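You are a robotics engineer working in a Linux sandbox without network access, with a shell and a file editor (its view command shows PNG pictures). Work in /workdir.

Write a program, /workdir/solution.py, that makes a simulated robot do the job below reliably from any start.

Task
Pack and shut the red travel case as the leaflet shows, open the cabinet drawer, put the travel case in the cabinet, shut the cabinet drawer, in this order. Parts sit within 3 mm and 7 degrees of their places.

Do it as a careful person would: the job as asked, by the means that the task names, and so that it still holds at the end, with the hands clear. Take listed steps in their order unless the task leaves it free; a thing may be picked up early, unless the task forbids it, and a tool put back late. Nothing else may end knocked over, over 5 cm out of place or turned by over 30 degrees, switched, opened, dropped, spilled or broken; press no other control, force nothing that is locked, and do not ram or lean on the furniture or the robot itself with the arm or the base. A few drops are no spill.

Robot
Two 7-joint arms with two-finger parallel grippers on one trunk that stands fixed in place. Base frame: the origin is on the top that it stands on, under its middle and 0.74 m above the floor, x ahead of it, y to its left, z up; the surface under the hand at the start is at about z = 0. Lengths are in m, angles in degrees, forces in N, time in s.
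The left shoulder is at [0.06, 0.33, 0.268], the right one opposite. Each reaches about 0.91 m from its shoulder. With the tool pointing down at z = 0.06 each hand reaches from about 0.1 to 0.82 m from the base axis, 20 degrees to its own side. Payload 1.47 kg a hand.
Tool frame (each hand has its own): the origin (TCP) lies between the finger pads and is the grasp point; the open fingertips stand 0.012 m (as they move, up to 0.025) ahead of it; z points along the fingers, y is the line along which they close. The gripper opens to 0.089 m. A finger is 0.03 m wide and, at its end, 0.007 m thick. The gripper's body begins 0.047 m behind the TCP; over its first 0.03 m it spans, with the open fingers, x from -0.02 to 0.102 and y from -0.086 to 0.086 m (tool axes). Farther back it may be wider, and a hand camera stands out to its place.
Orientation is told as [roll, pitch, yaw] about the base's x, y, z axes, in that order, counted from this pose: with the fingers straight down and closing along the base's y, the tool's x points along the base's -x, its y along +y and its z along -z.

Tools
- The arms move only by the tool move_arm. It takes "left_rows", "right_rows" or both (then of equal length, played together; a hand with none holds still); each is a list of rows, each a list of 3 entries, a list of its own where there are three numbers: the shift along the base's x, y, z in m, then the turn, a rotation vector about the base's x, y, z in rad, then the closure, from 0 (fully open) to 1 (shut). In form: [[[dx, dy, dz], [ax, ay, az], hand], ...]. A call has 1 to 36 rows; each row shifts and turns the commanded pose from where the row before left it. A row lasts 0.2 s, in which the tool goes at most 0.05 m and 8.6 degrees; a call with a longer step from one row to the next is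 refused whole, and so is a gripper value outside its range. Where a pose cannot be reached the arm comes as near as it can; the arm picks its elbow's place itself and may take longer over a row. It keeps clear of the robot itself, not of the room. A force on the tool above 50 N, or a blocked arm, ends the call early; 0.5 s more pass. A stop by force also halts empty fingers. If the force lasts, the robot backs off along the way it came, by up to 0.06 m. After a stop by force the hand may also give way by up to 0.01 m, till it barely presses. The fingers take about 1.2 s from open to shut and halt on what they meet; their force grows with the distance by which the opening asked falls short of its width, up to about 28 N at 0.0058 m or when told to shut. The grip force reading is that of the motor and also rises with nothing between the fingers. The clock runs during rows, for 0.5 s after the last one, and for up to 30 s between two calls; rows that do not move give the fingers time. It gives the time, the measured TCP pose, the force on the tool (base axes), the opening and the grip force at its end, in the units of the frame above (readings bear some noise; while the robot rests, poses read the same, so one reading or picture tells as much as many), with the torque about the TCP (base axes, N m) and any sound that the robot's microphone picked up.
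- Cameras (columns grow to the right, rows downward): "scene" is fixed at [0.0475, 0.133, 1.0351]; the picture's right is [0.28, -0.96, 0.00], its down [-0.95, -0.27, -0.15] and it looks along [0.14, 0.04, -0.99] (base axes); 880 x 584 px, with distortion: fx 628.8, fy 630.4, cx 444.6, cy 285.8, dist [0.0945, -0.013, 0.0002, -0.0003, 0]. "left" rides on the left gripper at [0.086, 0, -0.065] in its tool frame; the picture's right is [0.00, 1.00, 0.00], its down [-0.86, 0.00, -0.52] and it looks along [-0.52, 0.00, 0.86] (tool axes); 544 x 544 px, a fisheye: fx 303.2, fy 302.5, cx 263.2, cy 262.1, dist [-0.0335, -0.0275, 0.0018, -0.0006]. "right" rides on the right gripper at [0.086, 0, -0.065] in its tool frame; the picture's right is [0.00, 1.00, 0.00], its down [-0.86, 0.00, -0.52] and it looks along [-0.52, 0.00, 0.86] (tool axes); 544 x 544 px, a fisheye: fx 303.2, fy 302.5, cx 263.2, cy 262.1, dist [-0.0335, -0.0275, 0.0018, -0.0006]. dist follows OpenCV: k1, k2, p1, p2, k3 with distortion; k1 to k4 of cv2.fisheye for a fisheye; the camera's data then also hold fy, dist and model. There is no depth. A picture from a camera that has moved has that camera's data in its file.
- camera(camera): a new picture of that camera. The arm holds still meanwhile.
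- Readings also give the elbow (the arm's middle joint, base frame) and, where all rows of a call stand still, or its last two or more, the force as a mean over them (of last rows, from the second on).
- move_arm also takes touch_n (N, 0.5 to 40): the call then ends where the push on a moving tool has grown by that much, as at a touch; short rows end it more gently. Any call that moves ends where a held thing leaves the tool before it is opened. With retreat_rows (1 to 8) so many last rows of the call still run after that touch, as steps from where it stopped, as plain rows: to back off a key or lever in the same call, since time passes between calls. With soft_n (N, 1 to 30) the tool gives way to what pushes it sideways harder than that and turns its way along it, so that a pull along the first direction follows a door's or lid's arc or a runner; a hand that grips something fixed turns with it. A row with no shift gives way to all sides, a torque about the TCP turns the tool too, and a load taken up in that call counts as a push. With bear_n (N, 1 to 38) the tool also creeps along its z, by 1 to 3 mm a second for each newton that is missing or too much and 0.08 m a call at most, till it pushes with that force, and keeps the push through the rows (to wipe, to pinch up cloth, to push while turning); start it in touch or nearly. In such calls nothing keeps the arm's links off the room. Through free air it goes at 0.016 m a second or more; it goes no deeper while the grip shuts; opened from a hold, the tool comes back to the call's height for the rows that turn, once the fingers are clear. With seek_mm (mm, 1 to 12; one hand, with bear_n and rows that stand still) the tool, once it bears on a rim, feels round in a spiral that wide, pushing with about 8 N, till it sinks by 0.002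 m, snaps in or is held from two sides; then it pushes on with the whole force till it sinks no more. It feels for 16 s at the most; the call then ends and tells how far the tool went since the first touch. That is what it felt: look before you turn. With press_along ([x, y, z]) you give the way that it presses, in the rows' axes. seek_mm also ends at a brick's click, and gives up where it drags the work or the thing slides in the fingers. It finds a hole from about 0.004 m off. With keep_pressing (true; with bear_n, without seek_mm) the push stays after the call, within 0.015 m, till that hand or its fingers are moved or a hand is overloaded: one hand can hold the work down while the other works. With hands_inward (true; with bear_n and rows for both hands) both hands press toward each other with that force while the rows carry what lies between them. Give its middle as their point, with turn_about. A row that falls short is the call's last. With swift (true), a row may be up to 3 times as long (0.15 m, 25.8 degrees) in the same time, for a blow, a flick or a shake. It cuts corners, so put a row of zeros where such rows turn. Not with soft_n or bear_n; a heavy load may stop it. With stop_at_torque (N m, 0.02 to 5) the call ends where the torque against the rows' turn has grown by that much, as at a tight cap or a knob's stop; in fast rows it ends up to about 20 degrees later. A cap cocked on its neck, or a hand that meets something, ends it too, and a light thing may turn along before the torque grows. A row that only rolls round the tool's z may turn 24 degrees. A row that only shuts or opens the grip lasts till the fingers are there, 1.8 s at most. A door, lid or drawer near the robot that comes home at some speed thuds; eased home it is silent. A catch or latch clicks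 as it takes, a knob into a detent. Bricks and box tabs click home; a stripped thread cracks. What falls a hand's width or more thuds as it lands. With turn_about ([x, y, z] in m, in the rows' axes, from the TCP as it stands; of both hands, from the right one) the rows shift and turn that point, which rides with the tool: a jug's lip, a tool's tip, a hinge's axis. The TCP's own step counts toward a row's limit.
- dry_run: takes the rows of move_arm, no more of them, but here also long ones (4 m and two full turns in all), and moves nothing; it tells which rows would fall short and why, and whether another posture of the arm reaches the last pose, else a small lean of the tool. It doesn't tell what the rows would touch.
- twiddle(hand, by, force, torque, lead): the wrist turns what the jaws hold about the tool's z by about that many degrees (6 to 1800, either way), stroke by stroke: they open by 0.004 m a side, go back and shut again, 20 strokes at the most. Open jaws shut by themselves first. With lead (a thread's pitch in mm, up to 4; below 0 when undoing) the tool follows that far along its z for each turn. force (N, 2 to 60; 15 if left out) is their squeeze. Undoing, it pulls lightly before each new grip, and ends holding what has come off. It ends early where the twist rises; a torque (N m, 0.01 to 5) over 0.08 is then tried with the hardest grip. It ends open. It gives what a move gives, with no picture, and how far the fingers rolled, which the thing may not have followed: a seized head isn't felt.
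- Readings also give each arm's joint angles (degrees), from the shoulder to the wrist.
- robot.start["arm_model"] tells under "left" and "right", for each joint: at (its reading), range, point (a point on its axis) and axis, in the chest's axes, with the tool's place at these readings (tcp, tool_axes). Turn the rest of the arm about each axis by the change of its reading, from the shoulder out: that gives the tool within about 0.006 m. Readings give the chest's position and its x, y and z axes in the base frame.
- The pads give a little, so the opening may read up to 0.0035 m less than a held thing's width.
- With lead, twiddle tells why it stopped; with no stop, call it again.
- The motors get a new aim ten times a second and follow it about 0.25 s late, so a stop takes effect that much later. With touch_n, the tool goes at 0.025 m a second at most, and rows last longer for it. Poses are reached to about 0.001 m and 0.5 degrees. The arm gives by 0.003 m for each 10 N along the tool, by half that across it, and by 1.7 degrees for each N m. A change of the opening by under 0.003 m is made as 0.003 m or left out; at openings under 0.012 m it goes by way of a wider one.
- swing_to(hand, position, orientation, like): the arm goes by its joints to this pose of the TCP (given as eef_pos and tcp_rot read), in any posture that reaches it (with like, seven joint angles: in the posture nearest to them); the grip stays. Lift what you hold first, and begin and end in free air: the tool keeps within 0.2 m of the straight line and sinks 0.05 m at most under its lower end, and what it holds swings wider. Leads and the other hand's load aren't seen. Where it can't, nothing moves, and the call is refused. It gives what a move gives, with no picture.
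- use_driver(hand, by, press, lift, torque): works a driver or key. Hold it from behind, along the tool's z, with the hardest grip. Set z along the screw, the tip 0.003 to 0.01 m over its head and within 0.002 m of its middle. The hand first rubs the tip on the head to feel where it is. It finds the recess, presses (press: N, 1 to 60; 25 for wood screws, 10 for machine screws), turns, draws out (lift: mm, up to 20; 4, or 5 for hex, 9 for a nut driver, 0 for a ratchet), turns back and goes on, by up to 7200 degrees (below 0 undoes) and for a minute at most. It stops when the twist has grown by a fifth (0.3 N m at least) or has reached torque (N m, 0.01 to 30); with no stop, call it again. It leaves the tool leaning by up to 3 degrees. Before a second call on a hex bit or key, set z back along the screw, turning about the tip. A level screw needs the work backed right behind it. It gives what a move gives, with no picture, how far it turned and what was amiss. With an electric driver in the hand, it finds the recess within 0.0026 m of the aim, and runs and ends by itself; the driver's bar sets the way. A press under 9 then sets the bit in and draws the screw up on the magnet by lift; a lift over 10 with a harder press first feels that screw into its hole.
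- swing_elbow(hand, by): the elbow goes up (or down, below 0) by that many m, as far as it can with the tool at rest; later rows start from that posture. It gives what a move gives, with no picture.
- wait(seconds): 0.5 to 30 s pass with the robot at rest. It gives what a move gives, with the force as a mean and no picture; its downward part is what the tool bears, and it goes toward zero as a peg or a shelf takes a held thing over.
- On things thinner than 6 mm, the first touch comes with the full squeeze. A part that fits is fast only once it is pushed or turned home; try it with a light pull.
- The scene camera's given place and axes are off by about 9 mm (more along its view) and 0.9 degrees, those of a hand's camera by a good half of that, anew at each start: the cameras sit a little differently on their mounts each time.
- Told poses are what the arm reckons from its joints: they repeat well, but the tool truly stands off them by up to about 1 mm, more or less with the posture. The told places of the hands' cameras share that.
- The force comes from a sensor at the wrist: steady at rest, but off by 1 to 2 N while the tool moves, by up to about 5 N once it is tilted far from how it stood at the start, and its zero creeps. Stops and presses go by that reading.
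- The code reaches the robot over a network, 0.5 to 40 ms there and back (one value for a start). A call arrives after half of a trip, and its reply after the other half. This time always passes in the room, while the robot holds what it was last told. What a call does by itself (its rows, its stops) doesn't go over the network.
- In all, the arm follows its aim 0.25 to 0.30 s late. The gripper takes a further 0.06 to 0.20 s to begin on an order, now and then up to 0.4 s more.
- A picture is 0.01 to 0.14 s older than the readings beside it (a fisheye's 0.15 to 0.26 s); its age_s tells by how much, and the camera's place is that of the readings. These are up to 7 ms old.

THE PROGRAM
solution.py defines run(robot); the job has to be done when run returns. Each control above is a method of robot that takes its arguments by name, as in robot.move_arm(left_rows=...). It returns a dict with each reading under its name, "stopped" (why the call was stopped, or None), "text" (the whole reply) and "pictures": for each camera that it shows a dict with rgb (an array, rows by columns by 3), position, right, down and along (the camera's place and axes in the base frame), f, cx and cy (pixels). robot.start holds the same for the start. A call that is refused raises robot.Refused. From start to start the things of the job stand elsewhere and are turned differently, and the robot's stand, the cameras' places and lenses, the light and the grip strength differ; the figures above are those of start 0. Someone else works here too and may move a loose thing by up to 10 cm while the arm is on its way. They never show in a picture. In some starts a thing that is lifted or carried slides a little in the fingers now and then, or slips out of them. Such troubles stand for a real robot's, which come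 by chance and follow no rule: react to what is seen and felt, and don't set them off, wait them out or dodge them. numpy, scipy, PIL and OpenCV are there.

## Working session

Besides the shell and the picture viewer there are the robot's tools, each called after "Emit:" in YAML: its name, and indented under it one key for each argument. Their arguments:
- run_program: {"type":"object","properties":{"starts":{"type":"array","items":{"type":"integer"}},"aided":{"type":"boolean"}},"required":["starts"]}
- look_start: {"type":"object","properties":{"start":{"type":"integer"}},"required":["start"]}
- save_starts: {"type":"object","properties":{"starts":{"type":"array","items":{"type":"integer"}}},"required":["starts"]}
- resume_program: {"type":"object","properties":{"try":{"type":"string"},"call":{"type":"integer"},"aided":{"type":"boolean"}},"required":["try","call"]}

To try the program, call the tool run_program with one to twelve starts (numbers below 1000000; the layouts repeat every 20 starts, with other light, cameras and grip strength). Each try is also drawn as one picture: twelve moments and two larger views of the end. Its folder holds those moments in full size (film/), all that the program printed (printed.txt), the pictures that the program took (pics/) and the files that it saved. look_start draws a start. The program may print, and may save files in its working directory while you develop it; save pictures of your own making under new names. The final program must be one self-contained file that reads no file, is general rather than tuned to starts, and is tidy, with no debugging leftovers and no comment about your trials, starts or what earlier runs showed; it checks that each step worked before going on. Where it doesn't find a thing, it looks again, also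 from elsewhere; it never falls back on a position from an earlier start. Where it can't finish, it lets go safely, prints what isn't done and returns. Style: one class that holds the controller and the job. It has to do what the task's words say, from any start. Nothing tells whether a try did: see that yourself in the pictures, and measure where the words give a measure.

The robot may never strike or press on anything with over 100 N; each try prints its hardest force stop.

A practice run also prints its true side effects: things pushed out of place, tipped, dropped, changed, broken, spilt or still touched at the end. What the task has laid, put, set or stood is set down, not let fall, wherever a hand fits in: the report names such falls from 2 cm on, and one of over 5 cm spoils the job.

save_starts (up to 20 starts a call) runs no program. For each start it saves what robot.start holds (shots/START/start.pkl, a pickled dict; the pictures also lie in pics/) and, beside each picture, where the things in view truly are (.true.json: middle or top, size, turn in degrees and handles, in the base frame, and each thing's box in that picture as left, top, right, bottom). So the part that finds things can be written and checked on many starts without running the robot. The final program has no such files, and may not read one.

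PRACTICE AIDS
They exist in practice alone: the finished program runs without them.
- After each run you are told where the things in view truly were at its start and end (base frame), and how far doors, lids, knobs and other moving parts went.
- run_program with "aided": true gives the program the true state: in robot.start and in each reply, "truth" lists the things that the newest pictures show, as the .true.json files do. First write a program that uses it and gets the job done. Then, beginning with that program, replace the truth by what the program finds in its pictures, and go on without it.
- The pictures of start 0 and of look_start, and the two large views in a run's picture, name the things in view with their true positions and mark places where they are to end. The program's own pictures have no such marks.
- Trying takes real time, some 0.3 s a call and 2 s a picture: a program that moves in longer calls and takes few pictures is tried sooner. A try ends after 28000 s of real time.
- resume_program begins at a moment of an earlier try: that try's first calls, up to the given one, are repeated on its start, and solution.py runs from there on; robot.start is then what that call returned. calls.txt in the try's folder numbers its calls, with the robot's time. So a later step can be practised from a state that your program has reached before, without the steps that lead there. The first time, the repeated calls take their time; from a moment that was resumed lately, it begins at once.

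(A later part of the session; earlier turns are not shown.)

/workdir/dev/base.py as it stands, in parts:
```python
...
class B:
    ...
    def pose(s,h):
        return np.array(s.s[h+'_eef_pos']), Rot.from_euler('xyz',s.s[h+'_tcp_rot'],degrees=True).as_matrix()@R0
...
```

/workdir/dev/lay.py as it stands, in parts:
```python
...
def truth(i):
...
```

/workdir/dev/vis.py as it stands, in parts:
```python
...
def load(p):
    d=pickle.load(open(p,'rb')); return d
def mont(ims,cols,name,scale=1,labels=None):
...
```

View /workdir/v/a.png

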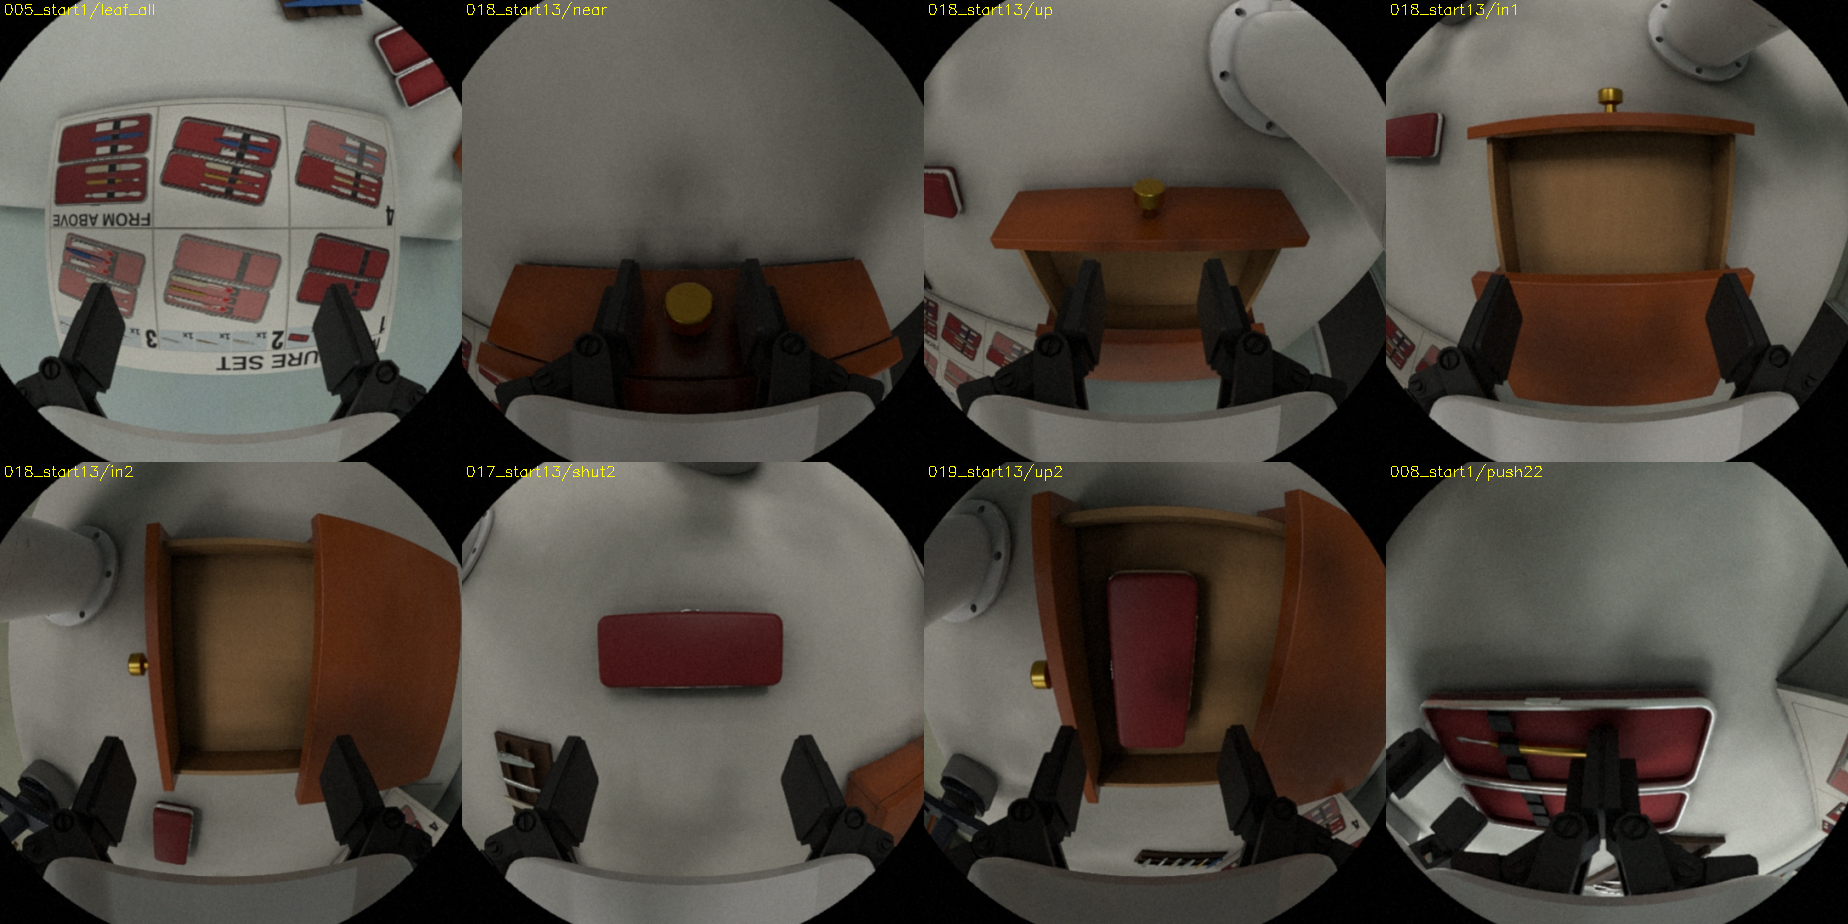

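```bash
cd /workdir && cat > dev/a_head.py <<'E'
"""Pack the manicure set, shut its travel case and put the case away in the cabinet drawer.

Lengths are in mm and angles in degrees. A place is (x, y, yaw) on the table. A pose is
(x, y, z, yaw, pitch, roll) of a TCP: with all angles zero the fingers point down and the hand's
camera is on the side of the robot; a positive pitch raises the camera.
"""
from collections import namedtuple
from functools import partial
from itertools import product

import cv2
import numpy as np
from scipy.ndimage import gaussian_filter1d, map_coordinates
from scipy.optimize import least_squares
from scipy.spatial.transform import Rotation

Setback = RuntimeError

# ---------------------------------------------------------------------------------- the robot

SHOULDER = {'left': np.array([60., 330, 268]), 'right': np.array([60., -330, 268])}
OTHER = {'left': 'right', 'right': 'left'}
SIDE = {'left': 1, 'right': -1}
PARK = {'left': np.array([210., 610, 300, -118, 0, 0]), 'right': np.array([210., -610, 300, 118, 0, 0])}
LOOKOUTS = [('right', 300, -170), ('left', 300, 250), ('right', 330, -400), ('left', 330, 470),
            ('right', 240, -60), ('left', 240, 100)]
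COLUMNS = [(60, 330, 62), (60, -330, 62), (10, 0, 55)]  # x, y, radius
HAND_BALLS = np.array([[0, 0, 8, 17], [0, 42, -66, 30], [0, -42, -66, 30], [86, 0, -65, 21],
                       [0, 0, -120, 42], [0, 0, -180, 46], [0, 0, -247, 50]], float)  # x, y, z, radius
CAMERA = np.array([86., 0, -65])
SIGHT = np.array([-.309, 0, .951])  # the line of sight through the picture's free part
FULL_GAP = 88.8
FINGER = 7.  # thickness at the tip

# --------------------------------------------------------------------------------- the things

# The case's frame lies on the middle of its hinge, with y toward the lid. As the leaflet shows,
# each tool ends centred under the loop of its lane with its tip toward -x, the lid's tools first.
LOOP_X, LOOP_MOUTH = -22., -16.5
LID_FLOOR, BASE_FLOOR, RIM, HINGE, SHUT_HEIGHT = 6.7, 5., 13.4, 13.7, 27.5
RAIL_TOP = 18.
DRAWER_TRAVEL, DRAWER_FLOOR = 135., 23.5

# lane: y in the case; berth: y on the rest; profile: (x, half width) from the tip to the rear;
# grip: x and height of the fingertips on the tool; feed: depth in the loop, first and last pitch
# and skew with which it is laid, so that the fingers stay clear of the case's walls.
Tool = namedtuple('Tool', 'name lane berth length width height profile grip feed')
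TOOLS = [
    Tool('ear pick', 28.8, 48, 74, 5, 4,
         [(-37, .8), (-32, 2), (-29, .9), (-15, .9), (-9, 2.5), (36, 2.5), (37, 1.5)], (30, 0), (21, -7, -2, 0)),
    Tool('nail file', 12.3, -16, 80, 9, 4,
         [(-40, .3), (-32, 3), (-25, 4), (-10, 4.4), (35, 4.6), (40, 2)], (41, 0), (20, -7, -2, 5)),
    Tool('cuticle pusher', 45.3, -48, 80, 6, 4,
         [(-40, 1.2), (-35, 2.7), (-23, 1.2), (-17, 3), (24, 3), (27, 1.2), (34, 2), (40, .3)], (30, 0),
         (19, -7, -2, -4.5)),
    Tool('fingernail clipper', -12.3, -80, 52, 10, 7,
         [(-26, 1.5), (-20, 3.2), (-10, 4.6), (0, 5), (26, 5)], (30, 3), (5, -10, -10, 0)),
    Tool('toenail clipper', -45.3, 16, 62, 12, 7,
         [(-31, 2), (-23, 4), (-12, 5.5), (0, 6), (31, 6)], (35, 3), (5, -8, -8, 0)),
    Tool('tweezers', -28.8, 80, 78, 8, 5,
         [(-39, 1.8), (-30, 3.3), (-20, 4.1), (15, 4.1), (39, 1.3)], (22, 0), (14, -6, -2, 0)),
]

# Boxes for keeping clear of things: half length along x, lowest y, highest y, top.
SOLIDS = {'case': [(70, -57, 57, 15)], 'shut case': [(70, -29, 29, 28)], 'rest': [(40, -100, 100, 25)],
          'cabinet': [(129, -94, 94, 92)], 'drawer': [(121, -89, 60, 77), (11, -118, -89, 55)]}


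def rectangle(x0, x1, y0, y1):
    return np.array([[x0, y0], [x1, y0], [x1, y1], [x0, y1]], float)


def outline(corners, low, high, facing=1):
    """Stations (x, y, normal x, normal y, low z, high z) on the sides of a polygon."""
    stations = []
    for a, b in zip(corners, np.roll(corners, -1, 0)):
        length = np.linalg.norm(b - a)
        x, y = (b - a) / length
        stations += [[*(a + s * np.array([x, y])), facing * y, -facing * x, low, high]
                     for s in np.linspace(9, length - 9, 20 if length > 100 else 12)]
    return np.array(stations)


# How things look from above: the grid's cell, then layers (colour, height, polygons, rim). A layer
# with a rim has that colour inside and not in the rim; one without tells the thing's two ends apart.
Pattern = namedtuple('Pattern', 'cell layers')
HALVES = [rectangle(-67.4, 67.4, 3.15, 54.2), rectangle(-67.4, 67.4, -54.2, -3.15)]
PATTERNS = {
    'case': Pattern(1, [('red', 11, HALVES, 10), ('black', 10, [rectangle(-27, -17, -52, 52)], 0)]),
    'shut case': Pattern(1, [('red', 22, [rectangle(-69, 69, -27.5, 27.5)], 10)]),
    'rest': Pattern(1, [('brown', 6, [rectangle(-40, 40, -100, 100)], 10),
                        ('blue', 22, [rectangle(-36, 36, 77, 83)], 0)]),
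    'cabinet': Pattern(2, [('orange', 92, [rectangle(-129, 129, -93.5, 93.5)], 25)]),
    'knob': Pattern(.5, [('brass', 44, [rectangle(-11, 11, -117, -105) + [0, 111]], 4)]),
    'leaflet': Pattern(2, [('pink', z, [rectangle(x - 50, x + 50, y - 32, y + 32) for x in (-133, 0, 133)], 14)
                           for y, z in ((-63, 64), (-7, 168))]),
}
PATTERNS.update({tool.name: Pattern(.4, [('light', .7 * tool.height, [
    np.array(tool.profile + [(x, -y) for x, y in tool.profile[::-1]], float)], 2)]) for tool in TOOLS})

# Sharp edges for exact fits: the colour that ends at them, and their stations.
EDGES = {'case': ('green', np.vstack([outline(half, 11.7, RIM, -1) for half in HALVES])),
         'cabinet': ('orange', outline(rectangle(-129, 129, -93.5, 93.5), 0, 92))}

E
cat > dev/b_geo.py <<'E'

# ----------------------------------------------------------------------------------- geometry

def at(place, x=0., y=0., z=0., yaw=0., pitch=0., roll=0.):
    """Poses given in the frame of a place, in the base frame. All arguments broadcast."""
    place = np.asarray(place, float)
    cos, sin = np.cos(np.radians(place[..., 2])), np.sin(np.radians(place[..., 2]))
    return np.stack(np.broadcast_arrays(place[..., 0] + cos * x - sin * y, place[..., 1] + sin * x + cos * y,
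                                        z, place[..., 2] + yaw, pitch, roll), -1)


def shifted(place, x=0., y=0., yaw=0.):
    return at(place, x, y, 0., yaw)[..., [0, 1, 3]]


def local(place, points):
    """x and y of points in the frame of a place."""
    cos, sin = np.cos(np.radians(place[..., 2])), np.sin(np.radians(place[..., 2]))
    x, y = points[..., 0] - place[..., 0], points[..., 1] - place[..., 1]
    return cos * x + sin * y, cos * y - sin * x


def axes(pose):
    turn = Rotation.from_euler('ZYX', pose[..., 3:].reshape(-1, 3), degrees=True)
    return (turn.as_matrix() * [-1, 1, -1]).reshape(pose.shape[:-1] + (3, 3))


def by(pose, point):
    """The pose that brings this point of the tool frame to where `pose` has the TCP."""
    return np.concatenate([pose[..., :3] - axes(pose) @ np.asarray(point, float), pose[..., 3:]], -1)


def raised(pose, height):
    return pose + np.multiply.outer(height, [0, 0, 1, 0, 0, 0])


def wrap(angle):
    return (angle + 180) % 360 - 180


def dot(a, b):
    return (a * b).sum(-1)


def unit(vector):
    return vector / (np.linalg.norm(vector, axis=-1, keepdims=True) + 1e-9)


def grid(*values):
    """All combinations of the values, one array for each argument."""
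    return np.array(list(product(*values)), float).T


def fingertip(gap):
    """How far the fingertips stand ahead of the TCP."""
    return 25.2 - (gap - 18) ** 2 / 390


def footprint(name, place):
    """Points on the table around a thing."""
    half, y0, y1, _ = SOLIDS[name][0]
    x, y = grid(np.linspace(-half, half, 4), np.linspace(y0, y1, 4))
    return at(np.asarray(place)[..., None, :], x, y)[..., :3]


def distance(points, name, place):
    """From points to a thing; below zero inside it."""
    x, y = local(place, points)
    z = points[..., 2] + 0 * x
    if name == 'leaflet':
        return np.max([abs(x) - 210, z - 265, .47 * z - .88 * (y + 97)], 0)
    sides = np.array([[abs(x) - half, np.maximum(y0 - y, y - y1), z - top] for half, y0, y1, top in SOLIDS[name]])
    return (np.linalg.norm(np.maximum(sides, 0), axis=1) + np.minimum(sides.max(1), 0)).min(0)


def clearance(points, things):
    """From points to the nearest of these things and the robot's columns."""
    return np.min([np.hypot(points[..., 0] - x, points[..., 1] - y) - radius for x, y, radius in COLUMNS]
                  + [distance(points, name, place) for name, place in things.items()], 0)


def posture(hand, pose):
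    """With the elbow up: the wrist from the shoulder, the wrist's bend, and the last joint's angle."""
    frame = axes(pose)
    ahead = frame[..., 2]
    flange = pose[..., :3] - 246.7 * ahead - SHOULDER[hand]
    forearm = flange * [1, 1, 0]
    for _ in range(5):
        outward = unit(forearm - dot(forearm, ahead)[..., None] * ahead)
        wrist = flange - 76 * outward
        span = np.linalg.norm(wrist, axis=-1, keepdims=True)
        rise = np.arcsin(unit(wrist)[..., 2:]) + np.arccos(np.clip((span ** 2 - 34786) / (595.4 * span), -1, 1))
        elbow = 297.7 * (np.cos(rise) * unit(wrist * [1, 1, 0]) + np.sin(rise) * [0, 0, 1])
        forearm = unit(wrist - elbow) - [0, 0, .2]
    bend = np.arccos(np.clip(dot(unit(forearm), ahead), -1, 1))
    twist = np.arctan2(-dot(outward, frame[..., 1]), dot(outward, frame[..., 0]))
    return wrist, np.degrees(bend), np.degrees(twist)


def room(hand, pose, things, load=()):
    """The least margin of a pose to the arm's limits and to things; load: held points, tool frame."""
    wrist, bend, twist = posture(hand, pose)
    span = np.linalg.norm(wrist, axis=-1)
    balls = np.array([*HAND_BALLS, *([*point, 0] for point in load)])
    centres = pose[..., None, :3] + np.einsum('...ij,kj->...ki', axes(pose), balls[:, :3])
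    return np.min([span - 140, 635 - span, 2 * (bend - 10), 2 * (165 - bend), 2 * (172 - abs(twist)),
                   (clearance(centres, things) - balls[:, 3]).min(-1),
                   clearance(wrist + SHOULDER[hand], things) - 52], 0)


def bearing(hand, points):
    return np.degrees(np.arctan2(points[..., 1] - SHOULDER[hand][1], points[..., 0] - SHOULDER[hand][0]))


def winding(hand, pose):
    """A pose's angles with the yaw told from the shoulder, on the branch that the last joint takes."""
    twist = posture(hand, pose)[2]
    return np.r_[twist + wrap(bearing(hand, pose) - pose[3] - 180 - twist), pose[4:]]


def routes(hand, start, goal):
    """Level ways from above one pose to above another, with their costs: the higher and the more
    bowed the dearer, and turning on the way rather than first or last."""
    first, last = winding(hand, start), winding(hand, goal)
    way = goal[:2] - start[:2]
    steps = np.linspace(0, 1, int(max(np.linalg.norm(way) / 40, abs(last - first).max() / 7.5)) + 2)[:, None]
    timings = [(steps, steps, 0), (np.vstack([0 * steps, steps]), np.vstack([steps, 1 + 0 * steps]), 2),
               (np.vstack([steps, 1 + 0 * steps]), np.vstack([0 * steps, steps]), 2)]
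    for lift, bow, (gone, turned, cost) in product((0, 15, 35, 70, 120, 190, 270), (0, 100, -100), timings):
        points = start[:2] + gone * way + bow * np.sin(np.pi * gone) * unit(way[::-1] * [-1, 1])
        angles = first + turned * (last - first)
        angles[:, 0] = bearing(hand, points) - angles[:, 0] - 180
        height = np.full(len(points), max(start[2], goal[2]) + lift)
        yield np.c_[points, height, angles], cost + lift / 40 + abs(bow) / 30

E
cat > dev/c_vis.py <<'E'

# ------------------------------------------------------------------------------------- vision

def ramp(value, zero, one):
    return np.clip((value - zero) / (one - zero), 0, 1)


def colours(rgb):
    """How much each pixel has of the colours of the things, balanced on the grey table."""
    image = cv2.GaussianBlur(rgb.astype(np.float32), (0, 0), .7) + 1
    darkest, brightest = image.min(2), image.max(2)
    grey = (darkest > .62 * brightest) & (darkest > 60)
    red, green, blue = np.moveaxis(image / (np.median(image[grey], 0) if grey.any() else 150), 2, 0)
    warm, yellow = np.log(red / green), np.log(green / blue)
    return {'green': green,
            'red': ramp(warm, .3, .6) * ramp(yellow, .35, .15),
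            'pink': ramp(warm, .08, .3) * ramp(yellow, .35, .15),
            'orange': ramp(warm, .3, .55) * ramp(yellow, .12, .35),
            'brass': ramp(yellow, .6, .9) * ramp(warm, .5, .35),
            'brown': ramp(warm + yellow, .1, .25) * ramp(warm, .6, .45) * ramp(green, .6, .45),
            'blue': ramp(yellow, -.15, -.35),
            'black': ramp(warm, .6, .3) * ramp(green, .55, .4),
            'light': ramp(np.maximum(green, blue), .3, .55)}


def make_view(picture, pose, gap, mount):
    """A hand's picture with its colours and the part of it that the gripper leaves free."""
    frame = Rotation.from_matrix([picture['right'], picture['down'], picture['along']]).as_matrix()
    view = {**picture, **colours(picture['rgb']), 'origin': 1000 * np.array(picture['position']),
            'frame': frame, 'mount': mount}
    rows, columns = np.indices(picture['rgb'].shape[:2])
    seen = ((np.hypot(columns - picture['cx'], rows - picture['cy']) < 295) & (rows < 440)).astype(np.uint8)
    tip, inner = fingertip(gap) + 3, gap / 2 - 2
    for side in (1, -1):
        section = [(inner, tip), (inner + 13, tip), (inner + 22, tip - 35), (85, -47), (inner, -47)]
        finger = np.array([[x, side * y, z] for x in (-17, 17) for y, z in section])
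        cv2.fillConvexPoly(seen, cv2.convexHull(np.int32(project(view, pose[:3] + finger @ axes(pose).T))), 0)
    view['seen'] = seen.astype(np.float32)
    return view


def project(view, points):
    """Fisheye pixels of points; the view's mount corrects the camera's told place and axes."""
    turn = Rotation.from_rotvec(np.radians(view['mount'][3:])).as_matrix()
    x, y, z = np.moveaxis(((points - view['origin']) @ view['frame'].T - view['mount'][:3]) @ turn, -1, 0)
    radius = np.hypot(x, y) + 1e-9
    angle = np.minimum(np.arctan2(radius, z), 1.3)
    scale = angle * np.polyval([*view['dist'][::-1], 1], angle ** 2) / radius
    return np.stack([view['f'] * x * scale + view['cx'], view['fy'] * y * scale + view['cy']], -1)


def top_view(views, colour, points):
    """The mean colour at a grid of points, and which of them any view shows."""
    total = count = 0
    for view in views:
        pixels = project(view, points).astype(np.float32)
        seen = cv2.remap(view['seen'], pixels, None, cv2.INTER_LINEAR)
        total = total + seen * cv2.remap(view[colour].astype(np.float32), pixels, None, cv2.INTER_LINEAR)
        count = count + seen
    return total / np.maximum(count, 1), np.minimum(count, 1)


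def stencils(polygons, rim, cell, radius):
    """Weights over the inside of polygons and over a rim round them."""
    inside = np.zeros((8 * radius + 4,) * 2, np.uint8)
    cv2.fillPoly(inside, [np.int32(np.round(16 * (4 * (p / cell + radius) + 1.5))) for p in polygons], 1, shift=4)
    near = cv2.distanceTransform(1 - inside, cv2.DIST_L2, 5) <= 4 * rim / cell
    masks = [cv2.resize(np.float32(mask), None, fx=.25, fy=.25, interpolation=cv2.INTER_AREA)
             for mask in (inside, near & (inside == 0))]
    return [mask / max(mask.sum(), 1) for mask in masks]


def search(views, layers, centre, reach, yaws, cell, base):
    """The place on a grid round a centre at which the layers of a pattern fit best, and its score."""
    radius = int(max(np.linalg.norm(p, axis=1).max() + rim for _, _, polygons, rim in layers for p in polygons)
                 / cell) + 2
    far_x, far_y = np.broadcast_to(np.int32(np.divide(reach, cell)), 2)
    y, x = cell * np.mgrid[-far_y - radius:far_y + radius + 1, -far_x - radius:far_x + radius + 1]
    parts, share = [], 1 / sum(rim > 0 for *_, rim in layers)
    for colour, height, polygons, rim in layers:
        image, seen = top_view(views, colour, at(centre, x, y, base + height)[..., :3])
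        inside, around = stencils(polygons, rim, cell, radius)
        parts += [(2 * image - seen, share * inside), (image, -share * around)] if rim else [(image, .3 * inside)]
    scores = []
    for yaw in yaws:
        turn = cv2.getRotationMatrix2D((radius, radius), -float(yaw), 1)
        scores.append(sum(cv2.matchTemplate(image, cv2.warpAffine(weights, turn, weights.shape), cv2.TM_CCORR)
                          for image, weights in parts))
    k, row, column = np.unravel_index(np.argmax(scores), np.shape(scores))
    return shifted(centre, cell * (column - far_x), cell * (row - far_y), yaws[k]), scores[k][row, column]


def match(views, name, centre, reach, spread, base=0.):
    """Where a thing is within a reach and a spread of yaw from a place, and how well it fits (up to 1)."""
    cell, layers = PATTERNS[name]
    place, _ = search(views, layers, centre, reach, np.arange(-spread, spread + 1, 5), 4 * cell, base)
    return search(views, layers, place, 6 * cell, np.arange(-5, 5.1, .5) if spread else [0], cell, base)


def silhouette(view, stations, place):
    """Pixels and pixel normals of a thing's outline as the camera sees it."""
    x, y, nx, ny, low, high = stations.T
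    foot, top, along, outside = project(view, np.array([
        at(place, x, y, low), at(place, x, y, high), at(place, x - ny, y + nx, high),
        at(place, x + nx, y + ny, high)])[..., :3])
    normals = unit((along - top)[:, ::-1] * [-1, 1])
    normals *= np.sign(dot(outside - top, normals))[:, None]
    return np.where((dot(foot - top, normals) > 0)[:, None], foot, top), normals


def trace(view, name, place, span):
    """The edges that a view shows within a span of pixels from a thing's outline."""
    colour, stations = EDGES[name]
    pixels, normals = silhouette(view, stations, place)
    offsets = np.arange(-span, span + .1, .25)
    lines = (pixels[:, None] + offsets[:, None] * normals[:, None]).T[::-1]
    fall = -4 * gaussian_filter1d(map_coordinates(view[colour], lines, order=1), 2, axis=0, order=1)
    best = fall.argmax(0)
    clear = (map_coordinates(view['seen'], lines, order=1).min(0) > .9) & (fall.max(0) > .05)
    clear &= (best > 0) & (best < len(offsets) - 1)
    return stations[clear], (pixels + offsets[best, None] * normals)[clear], normals[clear]


def solve(views, traces, place, mount, freedom, scale):
    """The place and, as far as it is free, the camera's mount that fit traced edges; and the misfit."""
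    def misfits(values):
        trial = mount + freedom * values[3:] * [5, 5, 5, .5, .5, .5]
        return np.concatenate([dot(silhouette({**view, 'mount': trial}, stations, place + values[:3])[0] - marks,
                                   normals) for view, (stations, marks, normals) in zip(views, traces)]
                              + [values * np.r_[.01, .01, .01, np.full(6, .3)]])

    result = least_squares(misfits, np.zeros(9), loss='cauchy', f_scale=scale, max_nfev=12)
    return (place + result.x[:3], mount + freedom * result.x[3:] * [5, 5, 5, .5, .5, .5],
            np.median(abs(result.fun)))


def fit(view, name, place, freedom=0):
    """Refine a place on a thing's edges. Gives it with the traced edges, or None if they don't fit."""
    mount = view['mount']
    for span in (12, 6, 3, 2):
        edges = trace({**view, 'mount': mount}, name, place, span)
        if len(edges[0]) < 20:
            return None
        place, mount, misfit = solve([view], [edges], place, mount, freedom, max(.5, span / 5))
    return (place, edges) if misfit < .8 else None

E
cat > dev/t1.py <<'E'
import sys,time; sys.path.insert(0,'dev')
exec(''.join(open('dev/%s.py'%n).read() for n in ('a_head','b_geo','c_vis')))
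from vis import load,mont
from lay import truth
np.set_printoptions(precision=2,suppress=True,linewidth=200)
def TT(i):
    T={k:np.r_[v[:2]*1000,v[2]] for k,v in truth(i).items() if k!='knob'}
    return {{'cab':'cabinet','leaf':'leaflet'}.get(k,k):v for k,v in T.items()}
def V(f,mount=np.zeros(6),h='right'):
    d=load('runs/%s.pkl'%f); s=d['state']
    return make_view(d['pic'],np.r_[1000*np.array(s[h+'_eef_pos']),s[h+'_tcp_rot'][::-1]],1000*s[h+'_finger_gap'],np.array(mount,float))
def draw(v,name,place,base=0,im=None,S=1):
    if im is None: im=cv2.resize(v['rgb']*(.6+.4*v['seen'][...,None]),None,fx=S,fy=S,interpolation=cv2.INTER_CUBIC).clip(0,255).astype(np.uint8)
    for c,z,polys,rim in PATTERNS[name].layers:
        for p in polys:
            q=np.vstack([np.linspace(a,b,6) for a,b in zip(p,np.roll(p,-1,0))])
            cv2.polylines(im,[np.int32(16*((project(v,at(place,q[:,0],q[:,1],base+z)[:,:3])+.5)*S-.5))],True,(0,255,0),1,cv2.LINE_AA,4)
    return im
E
cat > dev/t2.py <<'E'
exec(open('dev/t1.py').read())
T=TT(1); M=[3,-2.8,7.7,-.3,-.15,.1]
t=time.time(); vs=[V('006_start1/c%d'%i) for i in range(11)]; print(time.time()-t)
tr=[]
for v in vs:
    t=time.time(); p,s=match([v],'case',T['case']+[10,10,20],130,90); t1=time.time()-t; r=fit(v,'case',p,1); print(p,round(s,2),r and (r[0],len(r[1][0])),'%.2f %.2f'%(t1,time.time()-t)); tr.append(r[1])
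for sel in (range(11),(0,1,2,3),(4,5,6,7),(0,3,6,9)):
    print(solve([vs[i] for i in sel],[tr[i] for i in sel],p,np.zeros(6),1,.5))
ims=[]
for f in ('rack_a','rack_b','rack_far'):
    v=V('004_start1/'+f,M); p,s=match([v],'rest',T['rest']+[10,10,120],130,180); print('rest',p,s); im=draw(v,'rest',p,S=1.6)
    for tl in TOOLS:
        t=time.time(); q,s=match([v],tl.name,shifted(p,0,tl.berth),8,10,18); print('  ',tl.name,np.array(local(p,q)),(q[2]-p[2]).round(1),s.round(2),round(time.time()-t,2)); draw(v,tl.name,q,18,im,1.6)
    ims.append(im)
v=V('008_start1/push22',M); ims.append(draw(v,'case',T['case'],S=1.6))
mont(ims,2,'v/a.png')
E
python dev/t2.py
```

```text
2.168123960494995
[342.54 -40.63 -35.  ] 0.95 (array([341.9 , -42.27, -34.73]), 128) 0.25 0.37
[342.54 -40.63 -34.  ] 0.84 (array([344.62, -42.19, -34.76]), 117) 0.23 0.49
[342.54 -40.63 -35.  ] 0.79 (array([341.26, -39.58, -34.83]), 121) 0.29 0.50
[338.68 -39.59 -35.  ] 0.82 (array([340.28, -38.74, -34.67]), 121) 0.22 0.34
[338.9  -35.16 -35.  ] 0.82 (array([341.24, -35.28, -34.7 ]), 118) 0.21 0.33
[342.39 -33.01 -35.  ] 0.81 (array([343.41, -34.23, -34.73]), 118) 0.20 0.33
[342.39 -33.01 -35.  ] 0.77 (array([345.85, -36.2 , -34.74]), 128) 0.21 0.35
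[337.62 -37.63 -35.  ] 0.79 (array([340.66, -35.67, -34.77]), 110) 0.21 0.35
[345.08 -38.74 -35.  ] 0.81 (array([342.78, -40.19, -34.86]), 120) 0.23 0.44
[342.54 -40.63 -35.  ] 0.74 (array([339.44, -38.34, -34.82]), 122) 0.21 0.40
[342.54 -40.63 -34.  ] 0.84 (array([343.33, -41.62, -34.77]), 118) 0.21 0.34
(array([343.05, -37.68, -35.24]), array([ 3.27, -3.01,  8.1 , -0.3 , -0.12,  0.51]), np.float64(0.2764653473866704))
(array([343.1 , -37.62, -35.44]), array([ 3.19, -3.83,  7.88, -0.53, -0.07,  0.71]), np.float64(0.3000159927990851))
(array([343.04, -37.64, -34.87]), array([ 3.  , -2.68,  8.24, -0.17, -0.02,  0.16]), np.float64(0.2229790123710676))
(array([343.08, -37.73, -34.68]), array([ 3.15, -2.95,  8.11, -0.29, -0.05, -0.05]), np.float64(0.2882725224721949))
rest [ 280.46 -228.81  -59.  ] 0.36236164
   ear pick [ 0.8 48.4] 0.0 0.51 0.12
   nail file [-10.4 -14. ] -2.0 0.41 0.14
   cuticle pusher [  2.8 -46.8] -1.0 0.37 0.14
   fingernail clipper [ -3.96 -74.73] -4.0 0.27 0.07
   toenail clipper [-0.4 17.2] -1.5 0.64 0.1
   tweezers [ 0.8 80.4] 0.0 0.68 0.13
rest [ 277.25 -230.2   -59.  ] 0.6026245
   ear pick [ 1.6 50. ] 1.0 0.59 0.28
   nail file [ -2.4 -12.8] 0.5 0.62 0.17
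   cuticle pusher [ -0.  -44.4] 0.0 0.59 0.15
   fingernail clipper [ -0.4 -75.2] -1.5 0.63 0.08
   toenail clipper [-1.6 18. ] 1.5 0.74 0.1
   tweezers [-0.8 81.6] 1.5 0.38 0.16
rest [ 280.46 -228.81  -59.  ] 0.59439427
   ear pick [-0.8 48. ] 0.0 0.57 0.11
   nail file [ -5.6 -15.6] 0.0 0.45 0.13
   cuticle pusher [  1.6 -47.2] 0.0 0.39 0.13
   fingernail clipper [ -2.4 -78. ] 0.0 0.45 0.07
   toenail clipper [-0.4 16. ] 0.0 0.74 0.1
   tweezers [ 2. 80.] 0.0 0.57 0.12
```

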